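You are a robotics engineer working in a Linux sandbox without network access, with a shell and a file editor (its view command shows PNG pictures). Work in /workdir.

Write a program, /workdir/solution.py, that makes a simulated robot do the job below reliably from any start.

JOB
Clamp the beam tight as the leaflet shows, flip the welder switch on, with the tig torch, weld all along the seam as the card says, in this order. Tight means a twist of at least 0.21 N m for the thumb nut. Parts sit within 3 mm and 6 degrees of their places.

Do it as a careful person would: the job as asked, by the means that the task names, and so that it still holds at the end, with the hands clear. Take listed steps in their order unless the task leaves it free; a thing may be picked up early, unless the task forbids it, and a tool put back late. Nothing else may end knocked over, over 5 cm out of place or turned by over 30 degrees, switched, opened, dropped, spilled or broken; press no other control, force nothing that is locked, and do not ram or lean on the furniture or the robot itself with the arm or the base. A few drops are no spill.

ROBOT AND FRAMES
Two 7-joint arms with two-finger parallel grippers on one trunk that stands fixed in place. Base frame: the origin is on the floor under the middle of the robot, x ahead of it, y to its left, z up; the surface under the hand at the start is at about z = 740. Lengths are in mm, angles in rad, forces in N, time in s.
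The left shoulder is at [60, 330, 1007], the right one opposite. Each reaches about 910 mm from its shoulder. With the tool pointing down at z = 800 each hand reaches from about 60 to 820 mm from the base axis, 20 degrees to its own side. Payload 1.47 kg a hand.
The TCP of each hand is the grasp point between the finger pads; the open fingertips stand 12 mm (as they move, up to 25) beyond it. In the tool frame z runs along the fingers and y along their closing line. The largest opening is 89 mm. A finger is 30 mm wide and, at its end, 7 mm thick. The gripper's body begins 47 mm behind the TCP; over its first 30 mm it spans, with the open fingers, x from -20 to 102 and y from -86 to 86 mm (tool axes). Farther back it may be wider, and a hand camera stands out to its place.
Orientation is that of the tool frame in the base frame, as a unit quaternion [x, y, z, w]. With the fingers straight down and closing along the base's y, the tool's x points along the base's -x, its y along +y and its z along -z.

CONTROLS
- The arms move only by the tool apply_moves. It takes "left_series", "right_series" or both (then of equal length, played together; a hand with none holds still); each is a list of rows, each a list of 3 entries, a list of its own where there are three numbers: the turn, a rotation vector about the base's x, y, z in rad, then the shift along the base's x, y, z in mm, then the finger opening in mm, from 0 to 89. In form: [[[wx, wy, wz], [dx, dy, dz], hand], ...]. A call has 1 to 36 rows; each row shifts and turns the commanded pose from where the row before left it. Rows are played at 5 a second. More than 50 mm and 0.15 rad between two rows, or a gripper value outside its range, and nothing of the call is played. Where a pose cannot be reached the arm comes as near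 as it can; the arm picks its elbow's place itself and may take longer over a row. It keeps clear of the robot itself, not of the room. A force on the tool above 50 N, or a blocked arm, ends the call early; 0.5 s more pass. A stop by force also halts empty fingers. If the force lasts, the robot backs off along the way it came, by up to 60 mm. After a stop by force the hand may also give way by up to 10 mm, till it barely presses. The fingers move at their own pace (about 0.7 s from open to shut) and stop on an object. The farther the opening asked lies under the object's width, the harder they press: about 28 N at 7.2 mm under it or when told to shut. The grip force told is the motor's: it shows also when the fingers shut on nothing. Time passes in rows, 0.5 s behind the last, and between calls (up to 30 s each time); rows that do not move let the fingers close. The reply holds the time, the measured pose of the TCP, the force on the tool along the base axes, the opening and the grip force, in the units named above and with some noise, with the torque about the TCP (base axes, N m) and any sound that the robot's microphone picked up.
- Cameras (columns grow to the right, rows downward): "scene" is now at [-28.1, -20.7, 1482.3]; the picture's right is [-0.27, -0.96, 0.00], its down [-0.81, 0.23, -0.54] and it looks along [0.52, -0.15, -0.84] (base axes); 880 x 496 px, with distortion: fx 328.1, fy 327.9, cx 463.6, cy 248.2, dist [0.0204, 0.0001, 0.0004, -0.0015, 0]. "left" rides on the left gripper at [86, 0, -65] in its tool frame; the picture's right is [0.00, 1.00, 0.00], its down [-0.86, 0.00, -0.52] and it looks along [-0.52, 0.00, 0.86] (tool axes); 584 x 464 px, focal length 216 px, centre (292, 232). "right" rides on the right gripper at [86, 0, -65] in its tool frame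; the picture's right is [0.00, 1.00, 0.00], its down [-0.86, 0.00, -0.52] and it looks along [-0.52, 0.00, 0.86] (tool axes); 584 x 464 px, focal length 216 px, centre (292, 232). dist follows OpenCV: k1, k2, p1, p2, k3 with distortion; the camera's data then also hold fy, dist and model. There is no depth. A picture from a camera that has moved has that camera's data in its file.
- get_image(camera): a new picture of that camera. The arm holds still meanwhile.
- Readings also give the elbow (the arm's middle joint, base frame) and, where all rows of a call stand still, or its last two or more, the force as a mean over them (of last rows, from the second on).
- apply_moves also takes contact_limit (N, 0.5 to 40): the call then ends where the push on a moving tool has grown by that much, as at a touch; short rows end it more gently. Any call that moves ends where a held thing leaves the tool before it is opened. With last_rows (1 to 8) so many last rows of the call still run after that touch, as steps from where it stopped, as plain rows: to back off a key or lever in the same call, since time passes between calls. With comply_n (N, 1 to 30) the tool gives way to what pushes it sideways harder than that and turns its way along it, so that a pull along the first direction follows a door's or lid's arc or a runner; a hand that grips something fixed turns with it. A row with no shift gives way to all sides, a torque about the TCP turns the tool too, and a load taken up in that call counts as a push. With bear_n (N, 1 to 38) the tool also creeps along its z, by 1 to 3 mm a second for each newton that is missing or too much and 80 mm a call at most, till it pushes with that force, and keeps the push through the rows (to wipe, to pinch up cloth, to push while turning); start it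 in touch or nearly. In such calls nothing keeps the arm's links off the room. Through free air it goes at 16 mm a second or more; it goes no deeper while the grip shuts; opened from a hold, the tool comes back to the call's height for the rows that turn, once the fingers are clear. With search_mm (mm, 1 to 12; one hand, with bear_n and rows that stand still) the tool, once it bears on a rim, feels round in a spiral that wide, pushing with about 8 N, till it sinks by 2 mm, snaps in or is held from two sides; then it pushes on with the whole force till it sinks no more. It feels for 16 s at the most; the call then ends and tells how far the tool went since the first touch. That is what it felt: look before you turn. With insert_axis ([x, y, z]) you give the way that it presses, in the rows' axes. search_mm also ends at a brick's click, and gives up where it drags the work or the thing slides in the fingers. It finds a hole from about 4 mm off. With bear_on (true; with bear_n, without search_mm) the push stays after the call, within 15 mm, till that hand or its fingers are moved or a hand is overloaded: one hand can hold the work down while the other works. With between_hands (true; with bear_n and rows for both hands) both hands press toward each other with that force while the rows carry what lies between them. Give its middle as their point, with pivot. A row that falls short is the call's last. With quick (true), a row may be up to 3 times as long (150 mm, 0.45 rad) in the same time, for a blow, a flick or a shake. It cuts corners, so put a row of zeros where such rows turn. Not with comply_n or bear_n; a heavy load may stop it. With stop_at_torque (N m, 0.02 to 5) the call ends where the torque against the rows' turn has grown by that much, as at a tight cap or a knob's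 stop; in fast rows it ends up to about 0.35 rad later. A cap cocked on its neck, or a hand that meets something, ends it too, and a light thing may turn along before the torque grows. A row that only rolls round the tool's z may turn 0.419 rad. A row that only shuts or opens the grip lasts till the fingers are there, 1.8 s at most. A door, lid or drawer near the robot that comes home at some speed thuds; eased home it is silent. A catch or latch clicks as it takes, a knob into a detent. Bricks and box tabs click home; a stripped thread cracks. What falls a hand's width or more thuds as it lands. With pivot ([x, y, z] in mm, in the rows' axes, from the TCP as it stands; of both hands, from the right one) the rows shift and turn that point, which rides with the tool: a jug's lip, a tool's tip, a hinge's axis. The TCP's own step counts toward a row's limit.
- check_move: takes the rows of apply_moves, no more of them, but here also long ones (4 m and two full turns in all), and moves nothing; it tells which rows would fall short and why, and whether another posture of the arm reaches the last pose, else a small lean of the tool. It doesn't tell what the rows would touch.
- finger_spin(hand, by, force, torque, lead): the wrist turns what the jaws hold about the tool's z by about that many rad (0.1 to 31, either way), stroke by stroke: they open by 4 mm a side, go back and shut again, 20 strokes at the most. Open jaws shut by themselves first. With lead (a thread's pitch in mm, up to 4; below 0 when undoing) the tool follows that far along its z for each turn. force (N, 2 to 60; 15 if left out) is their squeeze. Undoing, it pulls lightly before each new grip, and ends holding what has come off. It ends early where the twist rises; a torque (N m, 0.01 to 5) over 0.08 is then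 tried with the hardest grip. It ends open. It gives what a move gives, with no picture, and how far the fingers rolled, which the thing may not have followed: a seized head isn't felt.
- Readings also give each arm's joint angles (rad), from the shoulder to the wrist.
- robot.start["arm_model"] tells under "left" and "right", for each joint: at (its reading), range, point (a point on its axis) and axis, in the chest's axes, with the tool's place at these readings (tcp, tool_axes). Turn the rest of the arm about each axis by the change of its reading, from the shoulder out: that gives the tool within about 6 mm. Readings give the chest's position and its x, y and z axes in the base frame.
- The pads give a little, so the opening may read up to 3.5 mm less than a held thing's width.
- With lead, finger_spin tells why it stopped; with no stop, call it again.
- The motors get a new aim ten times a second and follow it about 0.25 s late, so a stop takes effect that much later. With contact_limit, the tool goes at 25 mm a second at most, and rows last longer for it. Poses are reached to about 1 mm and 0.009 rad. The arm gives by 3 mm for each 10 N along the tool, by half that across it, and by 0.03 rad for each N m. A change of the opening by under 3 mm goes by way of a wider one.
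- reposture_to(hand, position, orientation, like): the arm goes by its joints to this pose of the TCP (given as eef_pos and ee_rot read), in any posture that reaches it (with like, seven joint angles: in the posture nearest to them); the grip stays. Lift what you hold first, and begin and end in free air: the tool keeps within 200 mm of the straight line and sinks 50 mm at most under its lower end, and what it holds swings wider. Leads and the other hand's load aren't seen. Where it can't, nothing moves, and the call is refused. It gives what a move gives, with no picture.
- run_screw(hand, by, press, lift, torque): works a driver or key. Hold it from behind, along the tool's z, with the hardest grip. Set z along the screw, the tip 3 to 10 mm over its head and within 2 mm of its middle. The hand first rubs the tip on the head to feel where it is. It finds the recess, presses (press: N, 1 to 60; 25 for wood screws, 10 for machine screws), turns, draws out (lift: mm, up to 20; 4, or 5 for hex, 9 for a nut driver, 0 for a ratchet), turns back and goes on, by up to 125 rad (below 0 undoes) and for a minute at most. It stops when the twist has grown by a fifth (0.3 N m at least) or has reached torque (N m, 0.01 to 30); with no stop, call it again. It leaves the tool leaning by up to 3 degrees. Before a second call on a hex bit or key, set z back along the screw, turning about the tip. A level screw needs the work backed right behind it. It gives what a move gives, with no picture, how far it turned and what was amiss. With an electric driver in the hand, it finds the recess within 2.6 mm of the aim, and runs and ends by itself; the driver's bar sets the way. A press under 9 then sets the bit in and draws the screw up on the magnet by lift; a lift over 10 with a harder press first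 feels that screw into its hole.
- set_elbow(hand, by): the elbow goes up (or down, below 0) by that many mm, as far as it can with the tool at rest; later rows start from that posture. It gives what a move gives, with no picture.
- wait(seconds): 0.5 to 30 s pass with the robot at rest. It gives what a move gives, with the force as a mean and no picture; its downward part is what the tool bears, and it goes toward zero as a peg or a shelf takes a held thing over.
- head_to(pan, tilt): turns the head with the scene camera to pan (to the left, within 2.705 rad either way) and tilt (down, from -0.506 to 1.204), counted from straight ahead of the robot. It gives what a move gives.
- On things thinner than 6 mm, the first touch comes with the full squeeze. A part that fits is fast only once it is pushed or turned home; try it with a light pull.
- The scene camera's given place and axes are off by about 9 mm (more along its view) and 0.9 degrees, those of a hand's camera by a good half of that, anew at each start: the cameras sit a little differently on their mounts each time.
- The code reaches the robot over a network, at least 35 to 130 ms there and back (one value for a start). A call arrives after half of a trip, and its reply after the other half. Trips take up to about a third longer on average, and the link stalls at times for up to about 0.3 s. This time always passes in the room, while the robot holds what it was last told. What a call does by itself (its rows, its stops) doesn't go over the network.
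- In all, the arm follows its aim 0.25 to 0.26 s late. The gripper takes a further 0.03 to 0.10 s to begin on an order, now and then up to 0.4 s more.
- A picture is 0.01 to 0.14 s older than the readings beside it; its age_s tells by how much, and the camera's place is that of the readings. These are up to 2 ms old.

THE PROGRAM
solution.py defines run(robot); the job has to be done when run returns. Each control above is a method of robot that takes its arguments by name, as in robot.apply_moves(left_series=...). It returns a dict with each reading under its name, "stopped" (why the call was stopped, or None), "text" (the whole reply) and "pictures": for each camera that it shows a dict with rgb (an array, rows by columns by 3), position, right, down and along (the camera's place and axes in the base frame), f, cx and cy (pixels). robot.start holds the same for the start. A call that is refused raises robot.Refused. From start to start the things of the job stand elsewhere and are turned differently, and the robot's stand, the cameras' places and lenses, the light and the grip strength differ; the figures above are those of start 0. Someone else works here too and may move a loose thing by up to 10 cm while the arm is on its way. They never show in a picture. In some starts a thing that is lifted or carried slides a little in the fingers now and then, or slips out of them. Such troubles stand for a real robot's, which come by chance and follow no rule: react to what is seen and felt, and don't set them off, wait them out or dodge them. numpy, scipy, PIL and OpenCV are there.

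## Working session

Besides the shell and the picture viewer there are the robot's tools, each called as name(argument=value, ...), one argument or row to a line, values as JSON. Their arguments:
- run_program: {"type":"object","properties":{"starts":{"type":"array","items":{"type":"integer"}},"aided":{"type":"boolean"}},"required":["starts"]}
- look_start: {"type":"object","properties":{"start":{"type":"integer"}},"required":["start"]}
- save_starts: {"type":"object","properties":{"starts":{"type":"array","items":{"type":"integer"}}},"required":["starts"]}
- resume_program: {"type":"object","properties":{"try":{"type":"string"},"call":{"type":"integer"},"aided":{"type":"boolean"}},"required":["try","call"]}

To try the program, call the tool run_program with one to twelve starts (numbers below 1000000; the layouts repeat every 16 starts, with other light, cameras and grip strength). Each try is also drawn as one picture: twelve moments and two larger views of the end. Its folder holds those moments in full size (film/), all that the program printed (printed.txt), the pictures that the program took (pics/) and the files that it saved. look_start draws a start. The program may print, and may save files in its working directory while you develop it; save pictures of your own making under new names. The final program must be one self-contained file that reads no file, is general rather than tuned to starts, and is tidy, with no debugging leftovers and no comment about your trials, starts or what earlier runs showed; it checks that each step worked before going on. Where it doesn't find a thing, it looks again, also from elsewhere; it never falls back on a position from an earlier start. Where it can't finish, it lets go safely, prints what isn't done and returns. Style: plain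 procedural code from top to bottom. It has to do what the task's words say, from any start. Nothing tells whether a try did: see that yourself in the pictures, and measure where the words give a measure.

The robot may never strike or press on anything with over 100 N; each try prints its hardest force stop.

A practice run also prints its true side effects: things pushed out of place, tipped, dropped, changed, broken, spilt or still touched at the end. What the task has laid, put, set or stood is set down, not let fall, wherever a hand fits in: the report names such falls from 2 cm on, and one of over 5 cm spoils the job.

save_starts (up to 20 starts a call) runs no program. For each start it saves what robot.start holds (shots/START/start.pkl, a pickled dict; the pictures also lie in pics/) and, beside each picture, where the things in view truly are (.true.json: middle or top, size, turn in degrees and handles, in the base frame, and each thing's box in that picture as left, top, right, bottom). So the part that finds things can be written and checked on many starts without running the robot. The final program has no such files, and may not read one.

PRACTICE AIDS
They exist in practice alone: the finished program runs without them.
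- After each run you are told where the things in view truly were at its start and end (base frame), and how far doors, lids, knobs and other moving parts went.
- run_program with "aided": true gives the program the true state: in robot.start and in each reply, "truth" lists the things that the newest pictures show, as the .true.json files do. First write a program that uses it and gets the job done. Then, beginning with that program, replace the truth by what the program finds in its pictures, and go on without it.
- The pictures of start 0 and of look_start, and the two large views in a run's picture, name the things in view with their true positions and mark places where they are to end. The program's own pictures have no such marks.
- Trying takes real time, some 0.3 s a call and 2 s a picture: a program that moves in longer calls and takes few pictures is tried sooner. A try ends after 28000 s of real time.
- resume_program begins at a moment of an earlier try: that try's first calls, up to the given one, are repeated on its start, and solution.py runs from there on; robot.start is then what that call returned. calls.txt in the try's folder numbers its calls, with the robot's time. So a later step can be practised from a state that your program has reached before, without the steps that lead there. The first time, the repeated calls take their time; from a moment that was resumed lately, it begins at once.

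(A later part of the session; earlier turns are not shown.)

View /workdir/v/a.png

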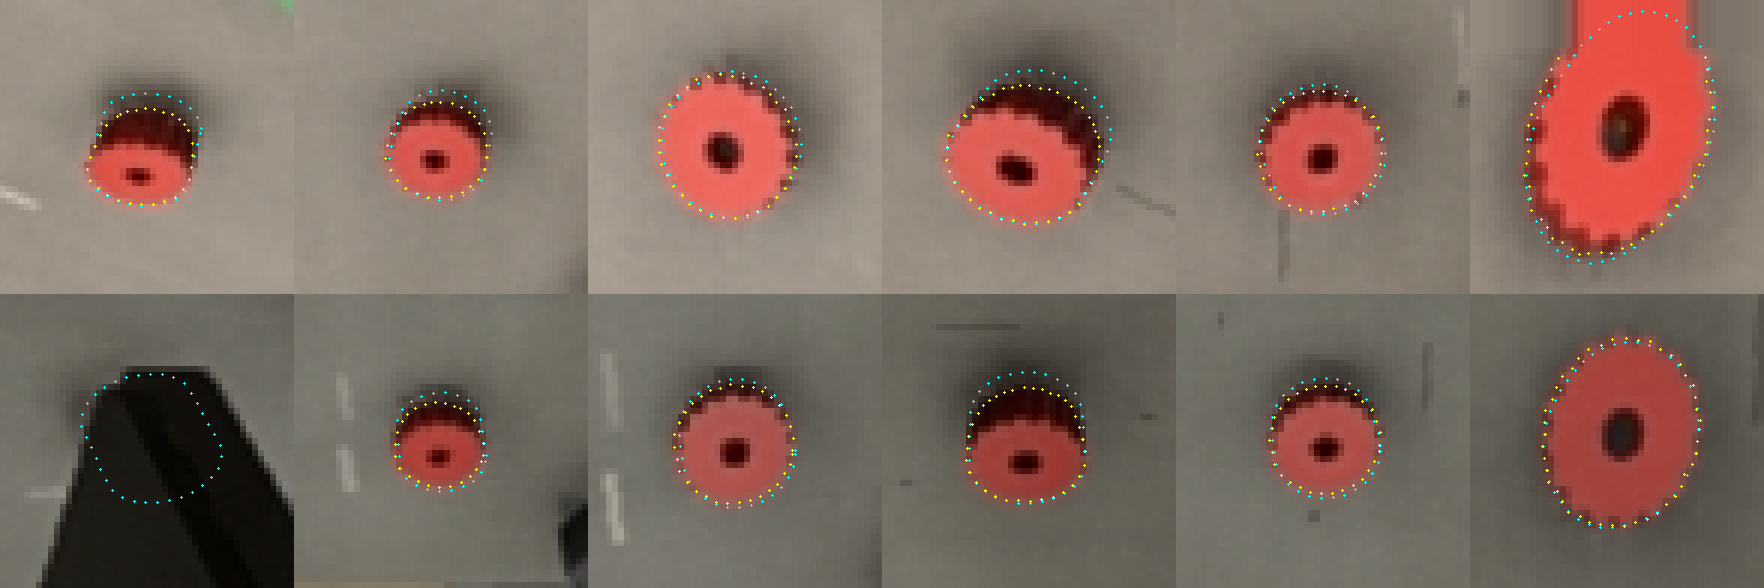

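```bash
cd /workdir && ls && cat build.sh && cat src/01*.py src/02*.py src/03*.py src/04*.py
```

```text
__pycache__
build.sh
dev
dump.py
pics
runs
shots
solution.py
src
start0
v
#!/bin/bash
# build.sh [tail files]: joins src/*.py (and any dev tails) into solution.py
cd /workdir; python3 - "$@" <<'P'
import sys,glob
parts=[open(f).read().rstrip()+'\n' for f in sorted(glob.glob('src/[0-9]*.py'))+sys.argv[1:]]
open('solution.py','w').write('\n\n'.join(parts))
P
python3 -m py_compile solution.py && wc -l solution.py
"""Clamp the beam in its jig, switch the welder on and TIG-weld the seam.

Lengths are in mm and angles in rad; a pose is a 4 x 4 matrix. The jig's frame has its
origin on the bench under the jig's middle, y along the beam to the left and z up.
A part's frame has its origin in the part's middle, x along its length and z up.
"""
import itertools
import math
from types import SimpleNamespace

import cv2
import numpy as np
from scipy.ndimage import gaussian_filter1d, map_coordinates, maximum_filter1d, uniform_filter1d
from scipy.optimize import least_squares
from scipy.spatial.transform import Rotation

HANDS = ("left", "right")
OTHER = {"left": "right", "right": "left"}
SIDE = {"left": 1, "right": -1}
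UP = np.array([0.0, 0.0, 1.0])
FINGERS_DOWN = np.diag([-1.0, 1.0, -1.0, 1.0])
WIDE_OPEN = 89.0
CAMERA_ON_TOOL = np.array([[0, -0.856, -0.517, 86], [1, 0, 0, 0], [0, -0.517, 0.856, -65], [0, 0, 0, 1]])
BENCH_HEIGHT = 740.0

# The jig: heights, and its blue locators as (x, y, half length in x, half length in y).
PLATE_TOP = 12.0
BEAM_TOP = 37.0
STRAP_TOP = 51.0
THREAD_START = 58.0
STUD_TOP = 65.0
STUD_X = 42.0
THREAD_PITCH = 1.25
LOCATORS = ([(x, y, 7.1, 14.1) for x in (-32.57, 32.57) for y in (-120, 120)]
            + [(x, y, 7.1, 9.1) for x in (-32.57, 32.57) for y in (-212.8, 212.8)]
            + [(0, y, 14.1, 7.05) for y in (-232.95, 232.95)])

# The parts: their size, and how far the fingertips reach down from the top.
SIZE = {"run-off piece": (50, 25, 25), "tube": (400, 25, 25), "strap": (50, 24, 14), "nut": (29, 29, 17),
        "torch": (120, 20, 20)}
GRIP_DEPTH = {"run-off piece": 10.5, "tube": 11.5, "strap": 11.0, "nut": 14.0, "torch": 19.0}

# The torch, from the middle of its handle: the electrode's tip and the way it points.
TORCH_TIP = np.array([107.5, 0.0, -57.3])
TORCH_RAKE = math.radians(15)

# Heights over the bench: the torch's handle in its rest, and the foot and top of the switch's bar.
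TORCH_REST = 76.0
KNOB_FOOT = 48.0
KNOB_TOP = 68.0

# What is known of the robot and the bench; run() fills it in.
S = SimpleNamespace()
# ---------------------------------------------------------------- geometry

def pose(place=(0, 0, 0), turn=(0, 0, 0)):
    result = np.eye(4)
    result[:3, :3] = cv2.Rodrigues(np.array(turn, float))[0]
    result[:3, 3] = place
    return result


def inverse(frame):
    return np.linalg.inv(frame)


def length(vectors):
    return np.linalg.norm(vectors, axis=-1)


def mapped(frame, points):
    return np.asarray(points, float) @ frame[:3, :3].T + frame[:3, 3]


def shifted(frame, by):
    return pose(by) @ frame


def turned(frame, turn, about):
    return pose(about, turn) @ pose(-about) @ frame


def step_between(start, end):
    """The shift and the turn, in the base's axes, that lead from one pose to another."""
    return end[:3, 3] - start[:3, 3], Rotation.from_matrix(end[:3, :3] @ start[:3, :3].T).as_rotvec()


def stepped(frame, shift, turn):
    return shifted(turned(frame, turn, frame[:3, 3]), shift)


def yaw_of(frame):
    return math.atan2(frame[1, 0], frame[0, 0])


def wrapped(angle, period=2 * math.pi):
    return (angle + period / 2) % period - period / 2


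def on_jig(x, y, z, yaw=0.0):
    return S.jig @ pose((x, y, z), yaw * UP)


def in_jig(frame):
    """The place of a pose in the jig's frame."""
    return mapped(inverse(S.jig), frame[:3, 3])


def corners(size):
    return np.array(list(itertools.product((-0.5, 0.5), repeat=3))) * size


def ring(radius, z, count=24):
    angles = np.arange(count) * 2 * math.pi / count
    return np.c_[radius * np.cos(angles), radius * np.sin(angles), np.full(count, z)]


def filled_box(frame, size, spacing=9.0):
    """Points all through a box."""
    axes = [np.linspace(-side / 2, side / 2, math.ceil(side / spacing) + 1) for side in size]
    return mapped(frame, np.stack(np.meshgrid(*axes), -1).reshape(-1, 3))
# ---------------------------------------------------------------- readings and simple moves

def command(name, **arguments):
    S.now = getattr(S.robot, name)(**arguments)
    return S.now


def tool_reading(hand):
    return pose(S.now[hand + "_eef_pos"], Rotation.from_quat(S.now[hand + "_ee_rot"]).as_rotvec())


def tool(hand):
    """The tool's pose, its axes brought into line with those last given for its camera."""
    return stepped(tool_reading(hand), 0 * UP, S.bias[hand])


def width(hand):
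    return S.now[hand + "_grip_width"]


def joints(hand):
    return np.array(S.now[hand + "_joint angles"], float)


def force(hand):
    return np.array(S.now[hand + "_wrist_force"], float)


def finger_length(opening):
    """How far the fingertips stand beyond the TCP: the links swing forward as they close."""
    return 12 + 55 * (math.sqrt(1 - ((opening / 2 - 9) / 55) ** 2) - math.cos(0.70))


def row(shift, turn, opening):
    return [[float(v) for v in turn], [float(v) for v in shift], float(opening)]


def fell_short():
    return "out of reach" in S.now["text"]


def play(hand, poses, step=45.0, turn_step=0.14, **options):
    """Move the tool through the poses. True if it came all the way."""
    rows, ends, at = [], [], S.aim[hand]
    for goal in poses:
        shift, turn = step_between(at, goal)
        count = max(1, math.ceil(length(shift) / step), math.ceil(length(turn) / turn_step))
        rows += [row(shift / count, turn / count, S.opening[hand])] * count
        at = goal
    for first in range(0, len(rows), 36):
        command("apply_moves", **{hand + "_series": rows[first:first + 36]}, **options)
        if S.now["stopped"] or fell_short():
            S.aim[hand] = tool(hand)
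            return False
    shift, turn = step_between(at, tool(hand))
    S.aim[hand] = stepped(at, 0.3 * shift, 0.3 * turn)
    return True


def feel(hand, shift, limit, speed=8.0):
    """Go straight on till the force has grown by the limit. True if something was touched."""
    start, direction = S.aim[hand], shift / length(shift)
    if play(hand, [shifted(start, shift)], step=speed / 5, contact_limit=limit):
        return False
    S.aim[hand] = shifted(start, direction * (direction @ (tool(hand)[:3, 3] - start[:3, 3])))
    return bool(S.now["stopped"])


def grip(hand, opening):
    S.opening[hand] = opening
    command("apply_moves", **{hand + "_series": [row(0 * UP, 0 * UP, opening)]})
# ---------------------------------------------------------------- reach and clearance

def shoulder(hand):
    return np.array(S.arm[hand]["point"][0]) + S.chest


def bearing(hand, places):
    away = np.asarray(places) - shoulder(hand)
    return np.arctan2(away[..., 1], away[..., 0])


def arm_chain(hand, angles):
    """For rows of joint angles: the tool's poses, and a point and the axis of each joint."""
    arm = S.arm[hand]
    link = np.tile(pose(S.chest), (len(angles), 1, 1))
    points, axes = [], []
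    for joint in range(7):
        point, axis = np.array(arm["point"][joint]), np.array(arm["axis"][joint])
        points.append(link[:, :3, :3] @ point + link[:, :3, 3])
        axes.append(link[:, :3, :3] @ axis)
        swing = np.tile(np.eye(4), (len(angles), 1, 1))
        swing[:, :3, :3] = Rotation.from_rotvec(np.outer(angles[:, joint] - arm["at"][joint], axis)).as_matrix()
        swing[:, :3, 3] = point - swing[:, :3, :3] @ point
        link = link @ swing
    at_rest = pose(arm["tcp"])
    at_rest[:3, :3] = np.array(arm["tool_axes"]).T
    return link @ at_rest, np.stack(points, 1), np.stack(axes, 1)


def postures(hand, goals):
    """Elbow-up joint angles for each pose, and a cost that is infinite where they don't reach it."""
    goals = np.array(goals).reshape(-1, 4, 4)
    angles = np.tile([0, 0.3, 0, 1.9, 0, 1.0, 0], (len(goals), 1))
    angles[:, 0] = S.arm[hand]["axis"][0][2] * bearing(hand, goals[:, :3, 3] - 247 * goals[:, :3, 2])
    free = [0, 1, 3, 4, 5]
    for _ in range(22):
        reached, points, axes = arm_chain(hand, angles)
        error = np.c_[(goals - reached)[:, :3, 3] / 300, (goals - reached)[:, :3, 2]]
        slopes = np.concatenate([np.cross(axes, reached[:, None, :3, 3] - points) / 300,
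                                 np.cross(axes, reached[:, None, :3, 2])], 2)[:, free]
        change = np.linalg.solve(slopes @ slopes.transpose(0, 2, 1) + 1e-3 * np.eye(5), slopes @ error[..., None])
        angles[:, free] += change[..., 0] / np.maximum(1, np.abs(change).max(1) / 0.35)
    twist = (np.cross(reached[:, :3, 0], goals[:, :3, 0]) * axes[:, 6]).sum(1)
    angles[:, 6] = np.arctan2(twist, (reached[:, :3, 0] * goals[:, :3, 0]).sum(1))
    stretch = length(points[:, 5] - points[:, 0])
    limits = np.array(S.arm[hand]["range"])
    good = ((length(error) < 3e-3) & (stretch < 641) & (stretch > 175) & (angles[:, 5] > 0.2)
            & (np.abs(angles[:, 6]) < 2.8) & (angles > limits[:, 0] + 0.06).all(1) & (angles < limits[:, 1] - 0.06).all(1))
    excess = np.c_[(stretch - 600) / 25, (245 - stretch) / 50, (np.abs(angles[:, 6]) - 2.2) / 0.5,
                   (np.abs(angles[:, 4]) - 0.7) / 0.6, (0.45 - angles[:, 5]) / 0.15]
    return angles, np.where(good, (np.maximum(excess, 0) ** 2).sum(1), np.inf)


def hand_boxes(opening):
    """One half (y >= 0) of the gripper as boxes in the tool frame: low corners, high corners."""
    pad, tip = opening / 2, finger_length(opening)
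    boxes = np.array([[-15, pad, tip - 21, 15, pad + 7, tip],
                      [-15, pad, tip - 38, 15, pad + 14, tip - 21],
                      [-18, pad, -47, 18, pad + 30, tip - 38],
                      [-20, 0, -77, 40, pad + 42, -47],
                      [40, 0, -77, 102, 30, -47],
                      [-42, 0, -250, 102, 66, -77]])
    return boxes[:, :3], boxes[:, 3:]


def obstacles(*ignored):
    """Points of everything on the bench but the given parts."""
    others = [part for part in S.parts if not any(part is one for one in ignored)]
    return np.concatenate(list(S.fixtures.values()) + [filled_box(part.pose, SIZE[part.kind]) for part in others])


def gap_to_box(points, low, high):
    outside = np.maximum(low - points, points - high)
    return (length(np.maximum(outside, 0)) + np.minimum(outside.max(1), 0)).min(initial=99.0)


def clearance(goal, opening, points):
    """The least distance between the gripper at that pose and the points."""
    local = (points - goal[:3, 3]) @ goal[:3, :3]
    local[:, 1] = np.abs(local[:, 1])
    local = local[(local[:, 1] < 140) & (local[:, 2] < 80) & (np.abs(local[:, 0] - 30) < 125)]
    return min(gap_to_box(local, low, high) for low, high in zip(*hand_boxes(opening)))


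def pose_costs(hand, goals, opening, points, room):
    """How awkward each pose is: for the arm, and for want of that much room round the gripper."""
    costs = postures(hand, goals)[1]
    for index in np.flatnonzero(np.isfinite(costs)):
        gap = clearance(goals[index], opening, points)
        costs[index] += 3 * max(0, 1 - gap / room) ** 2 + 4 * (gap < 0) if gap > -3 else np.inf
    return costs


def lean_and_heading(frame):
    """A tool pose as its lean from straight down (a rotation vector) and its turn about the vertical."""
    axis = np.cross(-UP, frame[:3, 2])
    lean = axis * math.atan2(length(axis), -frame[2, 2]) / max(length(axis), 1e-9)
    return lean, yaw_of(pose(turn=-lean) @ frame @ FINGERS_DOWN)


def way_between(hand, start, end):
    """Poses from start to end that turn the hand the way round that its wrist allows."""
    (lean_a, heading_a), (lean_b, heading_b) = lean_and_heading(start), lean_and_heading(end)
    roll_sense = -np.dot(S.arm[hand]["axis"][6], S.arm[hand]["tool_axes"][2])
    rolls = postures(hand, [start, end])[0][:, 6]
    rolls[0] = joints(hand)[6] + wrapped(rolls[0] - joints(hand)[6])
    rough = bearing(hand, end[:3, 3]) - bearing(hand, start[:3, 3]) + roll_sense * (rolls[1] - rolls[0])
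    spin = rough + wrapped(heading_b - heading_a - rough)
    shift = end[:3, 3] - start[:3, 3]
    count = max(1, math.ceil(length(shift) / 30), math.ceil((abs(spin) + length(lean_b - lean_a)) / 0.135))
    return [pose(start[:3, 3] + share * shift, lean_a + share * (lean_b - lean_a))
            @ pose(turn=(heading_a + share * spin) * UP) @ FINGERS_DOWN for share in np.arange(1, count + 1) / count]


def raised(hand, frame, height):
    """The pose lifted to at least that height over the bench, and drawn in as far as the arm needs."""
    lifted = shifted(frame, max(0, S.jig[2, 3] + height - frame[2, 3]) * UP)
    angle = bearing(hand, frame[:3, 3])
    pulls = np.arange(0, 120, 8)
    options = [shifted(lifted, -pull * np.array([math.cos(angle), math.sin(angle), 0])) for pull in pulls]
    return options[np.argmin(postures(hand, options)[1] + pulls / 10)]


# ---------------------------------------------------------------- longer moves

def swing_to(hand, goal):
    """Go by the joints to a pose in free air, ending with the elbow up. True if the robot did."""
    try:
        command("reposture_to", hand=hand, position=goal[:3, 3].tolist(), like=postures(hand, goal)[0][0].tolist(),
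                orientation=Rotation.from_matrix(goal[:3, :3]).as_quat().tolist())
    except S.robot.Refused:
        return False
    S.aim[hand] = tool(hand)
    return not S.now["stopped"]


def travel(hand, goal, opening):
    """Take the empty hand to a pose over the bench, where it has that opening. True if it got there."""
    park(OTHER[hand])
    was_parked, S.parked[hand] = S.parked[hand], False
    direct, points = way_between(hand, S.aim[hand], goal), obstacles()
    if (not was_parked and len(direct) <= 12 and abs(joints(hand)[2]) < 0.6 and np.isfinite(postures(hand, direct)[1]).all()
            and min(clearance(frame, gap, points) for frame in direct for gap in (width(hand), opening)) > 15):
        S.opening[hand] = opening
        if play(hand, direct):
            return True
    height = 340 if was_parked else 190
    play(hand, [raised(hand, S.aim[hand], height)])
    above = raised(hand, goal, height)
    S.opening[hand] = opening
    return (swing_to(hand, above) or play(hand, way_between(hand, S.aim[hand], above))) and play(hand, [goal])


def park(hand):
    """Take the empty hand up and out to its own side."""
    if S.parked[hand]:
        return
    play(hand, [raised(hand, S.aim[hand], 340)])
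    angle = 1.2 * SIDE[hand]
    place = shoulder(hand) + [400 * math.cos(angle), 400 * math.sin(angle), 100]
    aside = pose(place, (angle + math.pi) * UP) @ FINGERS_DOWN
    if not (swing_to(hand, aside) or play(hand, way_between(hand, S.aim[hand], aside))):
        raise RuntimeError(f"the {hand} arm can't be taken aside")
    S.parked[hand] = True


def viewpoint(hand, target, distance, heading):
    """A pose the arm can take from which its camera has the target well in view, or None."""
    upright = pose(turn=heading * UP) @ FINGERS_DOWN
    eye = target - distance * np.array([0.26 * math.cos(heading), 0.26 * math.sin(heading), -0.966])
    upright[:3, 3] = eye - upright[:3, :3] @ CAMERA_ON_TOOL[:3, 3]
    angle = bearing(hand, target)
    inward = np.array([math.sin(angle), -math.cos(angle), 0])
    changes = np.array(list(itertools.product(np.arange(-0.3, 0.8, 0.1), (0, -0.4, 0.4, -0.8, 0.8))))
    options = [turned(turned(upright, spin * UP, target), lean * inward, target) for lean, spin in changes]
    costs = pose_costs(hand, options, WIDE_OPEN, obstacles(), 45) + np.abs(changes) @ [2, 1]
    return options[costs.argmin()] if costs.min() < 6 else None
```

```bash
cd /workdir && cat src/05*.py src/06*.py
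```

```text
# ---------------------------------------------------------------- pictures

def make_view(camera, picture):
    """A picture as a pinhole view, with a mask of the pixels that the gripper leaves free."""
    rgb = np.asarray(picture["rgb"])
    focal, centre = float(picture["f"]), np.array([picture["cx"], picture["cy"]], float) - 0.5
    if "dist" in picture:
        ideal = np.array([[focal, 0, centre[0]], [0, focal, centre[1]], [0, 0, 1]])
        real = ideal + np.diag([0, picture["fy"] - focal, 0])
        rgb = cv2.undistort(rgb, real, np.array(picture["dist"], float), None, ideal)
    given = np.eye(4)
    given[:3] = np.array([picture[key] for key in ("right", "down", "along", "position")], float).T
    if camera in HANDS:
        given[:3, 3] += tool_reading(camera)[:3, 3] - (given @ inverse(CAMERA_ON_TOOL))[:3, 3]
    view = SimpleNamespace(camera=camera, rgb=rgb.astype(np.float32), focal=focal, centre=centre, given=given,
                           free=np.ones(rgb.shape[:2], np.uint8))
    if camera in HANDS:
        view.tool, view.opening = given @ inverse(CAMERA_ON_TOOL), width(camera)
        mask_gripper(view)
    return view


def mask_gripper(view):
    view.free[:430], view.free[430:] = 1, 0
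    for (low, high), side in itertools.product(list(zip(*hand_boxes(view.opening)))[:3], (-1, 1)):
        box = (corners(high - low) + (low + high) / 2) * [1, side, 1]
        box[box[:, 2] < -46, 2] = -75
        cv2.fillConvexPoly(view.free, cv2.convexHull(project(view, mapped(view.tool, box)).astype(np.int32)), 0)


def eye_of(view):
    return view.given @ S.mount[view.camera]


def project(view, points):
    eye = eye_of(view)
    local = (np.asarray(points, float) - eye[:3, 3]) @ eye[:3, :3]
    return local[..., :2] / np.maximum(local[..., 2:], 1) * view.focal + view.centre


def on_level(view, pixels, height):
    """Where the rays through the pixels meet the level that high over the bench."""
    eye = eye_of(view)
    rays = np.c_[(np.reshape(pixels, (-1, 2)) - view.centre) / view.focal, np.ones(len(pixels))] @ eye[:3, :3].T
    return eye[:3, 3] + rays * (S.jig[2, 3] + height - eye[2, 3]) / np.minimum(rays[:, 2:], -1e-3)


def sampled(image, pixels):
    """The image's values at the pixels, and zero outside it."""
    where = [pixels[..., 1], pixels[..., 0]]
    if image.ndim == 2:
        return map_coordinates(image, where, order=1)
    return np.stack([map_coordinates(image[..., channel], where, order=1) for channel in range(3)], -1)


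def look(hand):
    """Let the hand settle and take a picture with its camera."""
    command("wait", seconds=0.5)
    view = make_view(hand, S.robot.get_image(camera=hand)["pictures"][hand])
    S.aim[hand] = stepped(S.aim[hand], *step_between(tool(hand), view.tool))
    S.bias[hand] = step_between(tool_reading(hand), view.tool)[1]
    return view


def look_at(hand, target, distance, heading):
    """A list with one view of the target from the empty hand; empty where the arm can't get one."""
    goal = viewpoint(hand, target, distance, heading)
    return [look(hand)] if goal is not None and travel(hand, goal, WIDE_OPEN) else []


def tint(rgb, colour):
    """Above zero where the pixels have that colour."""
    red, green, blue = np.moveaxis(rgb, -1, 0)
    total = red + green + blue + 20
    if colour == "blue":
        return (blue - red) / total - 0.13
    if colour == "green":
        return (green - np.maximum(red, blue)) / total - 0.07
    if colour == "red":
        return (red - 2 * green + blue).clip(None, red - green) / total - 0.13
    if colour == "pink":
        return (red - 2 * green + blue).clip(None, red - green) / total - 0.06
    return (np.minimum(red, green) - blue) / total - 0.2


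def mask_of(view, colour):
    """The free pixels that have that colour; dark ones are well under the grey of their surroundings."""
    if colour != "dark":
        return (tint(view.rgb, colour) > 0) & view.free
    grey = view.rgb.max(2).astype(np.uint8)
    return cv2.morphologyEx((grey < 0.7 * cv2.medianBlur(grey, 121)) & view.free, cv2.MORPH_OPEN, np.ones((3, 3)))


def blobs(mask, least):
    """The middles and areas of the mask's patches with at least that many pixels."""
    _, _, stats, middles = cv2.connectedComponentsWithStats(mask.astype(np.uint8))
    large = stats[1:, 4] >= least
    return middles[1:][large], stats[1:, 4][large]


def outline(view, shape, frame):
    """Points along the outline that a convex shape has in the view, with its outward normals there."""
    pixels = project(view, mapped(frame, shape))
    hull = cv2.convexHull(pixels.astype(np.float32), returnPoints=False)[:, 0]
    following = np.roll(hull, -1)
    sides = pixels[following] - pixels[hull]
    ends = np.cumsum(length(sides))
    along = np.arange(0.7, ends[-1], max(2.0, ends[-1] / 200))
    side = np.searchsorted(ends, along)
    share = ((ends[side] - along) / length(sides)[side])[:, None]
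    normals = sides[side][:, ::-1] * [1, -1] / length(sides)[side, None]
    return shape[hull[side]] * share + shape[following[side]] * (1 - share), normals


def edges_near(view, points, normals, frame, colour, span):
    """Where the colour ends, within a span of pixels across each outline point.

    Returns the points that have such an edge, their normals, the edges' pixels, and how many were in view.
    """
    across = np.arange(-span - 1.5, span + 1.51, 0.25)
    middles = project(view, mapped(frame, points))
    pixels = middles[:, None] + across[:, None] * normals[:, None]
    seen = sampled(view.free, pixels).all(1)
    profile = sampled(view.rgb, pixels)
    slope = gaussian_filter1d(profile, 2, axis=1, order=1, mode="nearest")
    if colour in ("dark", "bright"):
        rise = 150 * slope.mean(-1) / (profile.mean(-1) + 40)
        strength, ending = (rise if colour == "dark" else -rise).clip(0), True
    else:
        inside = tint(profile, colour) > 0
        strength = length(slope * [0.55, 0.77, 0.33])
        ending = maximum_filter1d(np.roll(inside, 1, 1) & ~inside & (across > across[0]), 11, axis=1)
    usable = strength * ending * (np.abs(across) <= span)
    weights = strength ** 3 * (np.abs(across - across[usable.argmax(1), None]) <= 1.5) + 1e-12
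    offsets = weights @ across / weights.sum(1)
    found = seen & (usable.max(1) > 1.3)
    return points[found], normals[found], (middles + offsets[:, None] * normals)[found], seen.sum()


def edge_errors(view, edges, frame):
    """How far, in pixels, the edges lie outside the outline."""
    points, normals, pixels, _ = edges
    return ((pixels - project(view, mapped(frame, points))) * normals).sum(1)
# ---------------------------------------------------------------- the jig and the cameras

def match_locators(view):
    """The jig pose that puts most locators on blue patches of the view, and how many it does."""
    patches = on_level(view, blobs(mask_of(view, "blue"), 6)[0], 20)[:, :2]
    patches = patches[length(patches) < 1300]
    best, pattern = (0, S.jig), np.array(LOCATORS)[:, :2]
    for yaw in np.radians(np.arange(-90, 90, 1.5)) if len(patches) else ():
        spread = pattern @ pose(turn=yaw * UP)[:2, :2].T
        middles = (patches[:, None] - spread).reshape(-1, 2)
        misses = length(middles[:, None, None] + spread[:, None] - patches).min(2)
        scores = (1 - (misses / 16) ** 2).clip(0).sum(1)
        if scores.max() > best[0]:
            best = scores.max(), pose([*middles[scores.argmax()], BENCH_HEIGHT], yaw * UP)
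    return best


def best_match(views):
    return max((match_locators(view) for view in views), key=lambda match: match[0])


def find_jig():
    """Find the jig roughly, in the first pictures or else with the arms aside and the head turned."""
    score, jig = best_match([make_view(camera, picture) for camera, picture in S.now["pictures"].items()])
    for pan in (0, 0.5, -0.5):
        if score > 5.5:
            break
        park("left")
        park("right")
        command("head_to", pan=pan, tilt=0.95)
        score, jig = match_locators(make_view("scene", S.robot.get_image(camera="scene")["pictures"]["scene"]))
    if score <= 5.5:
        raise RuntimeError("the jig isn't in sight")
    set_jig(jig)


def set_jig(jig):
    """Take that pose for the jig, and keep the hands off it and off the leaflet and card that lean back behind it."""
    S.jig = jig
    boxes = [((0, 0, PLATE_TOP), (144, 490, 0))] + [((x, y, 23), (2 * a - 2, 2 * b - 2, 3)) for x, y, a, b in LOCATORS]
    for side in (-1, 1):
        boxes += [((side * STUD_X, 0, 45), (7, 7, 40)), ((side * 62, 0, 31), (12, 37, 22))]
    for z in range(0, 270, 18):
        boxes += [((205 + 0.75 * z, 355, z), (0, 440, 0)), ((236 + 0.75 * z, -60, z), (0, 320, 0))]
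    S.fixtures["jig"] = np.concatenate([filled_box(on_jig(*middle), size) for middle, size in boxes])


def locator_shapes():
    levels = ((PLATE_TOP, 0), (22.3, 0), (25, 2.2))
    return [np.array([(x + i * (a - chamfer), y + j * (b - chamfer), z) for z, chamfer in levels
                      for i in (-1, 1) for j in (-1, 1)]) for x, y, a, b in LOCATORS]


def fit_mount_and_jig(hand, views):
    """Fit the camera's seat on the hand and the jig's pose to the locators. Returns the error in pixels."""
    shapes, rough = locator_shapes(), best_match(views)[1]
    spreads = np.array([8, 8, 8, 0.02, 0.02, 0.02, 30, 30, 0.5, 0.1, 2])

    def adopt(values):
        S.mount[hand] = pose(values[:3], values[3:6])
        return rough @ pose(values[6:9], values[9] * UP)

    def patch_errors(values, pairs):
        jig = adopt(values)
        return np.concatenate([project(view, mapped(jig, point)) - patch for view, point, patch in pairs] + [values / spreads])

    def outline_errors(values, found):
        jig = adopt(values)
        return np.concatenate([edge_errors(view, edges, jig) - values[10] for view, edges in found] + [values / spreads])

    values = np.zeros(11)
    for reach in (24, 10):
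        jig, pairs = adopt(values), []
        for view in views:
            patches = blobs(mask_of(view, "blue"), 25)[0]
            for patch, place in zip(patches, on_level(view, patches, 19)):
                point = min((shape.mean(0) for shape in shapes), key=lambda middle: length(mapped(jig, middle) - place))
                if length(mapped(jig, point) - place) < reach:
                    pairs.append((view, point, patch))
        if len(pairs) < 10:
            return math.inf
        values = least_squares(patch_errors, values, args=(pairs,), loss="soft_l1", x_scale=spreads).x
    for span in (3, 1.5):
        jig, found = adopt(values), []
        for view in views:
            points, normals = (np.concatenate(part) for part in zip(*(outline(view, shape, jig) for shape in shapes)))
            found.append((view, edges_near(view, points, normals, jig, "blue", span)))
        result = least_squares(outline_errors, values, args=(found,), loss="soft_l1", f_scale=0.3, x_scale=spreads)
        values = result.x
    set_jig(adopt(values))
    return np.median(np.abs(result.fun))


def calibrate(hand):
    """Look at this hand's half of the jig from all round, which fixes the jig's pose and the camera's seat."""
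    side, views = SIDE[hand], []
    first = ((0, 190 * side, 240, 0), (-70, 290 * side, 290, -side * math.pi / 2),
             (0, 60 * side, 240, side * math.pi / 2), (130 * side, 60 * side, 310, math.pi))
    further = ((0, 200 * side, 260, math.pi), (0, 80 * side, 260, 0), (0, 160 * side, 300, side * math.pi / 2))
    for stations in (first, further):
        for x, y, distance, heading in stations:
            views += look_at(hand, on_jig(x, y, 20)[:3, 3], distance, yaw_of(S.jig) + heading)
        if len(views) >= 4 and fit_mount_and_jig(hand, views) < 0.45:
            for view in views:
                mask_gripper(view)
            return views
    raise RuntimeError(f"the {hand} camera's pictures of the jig don't agree")
```

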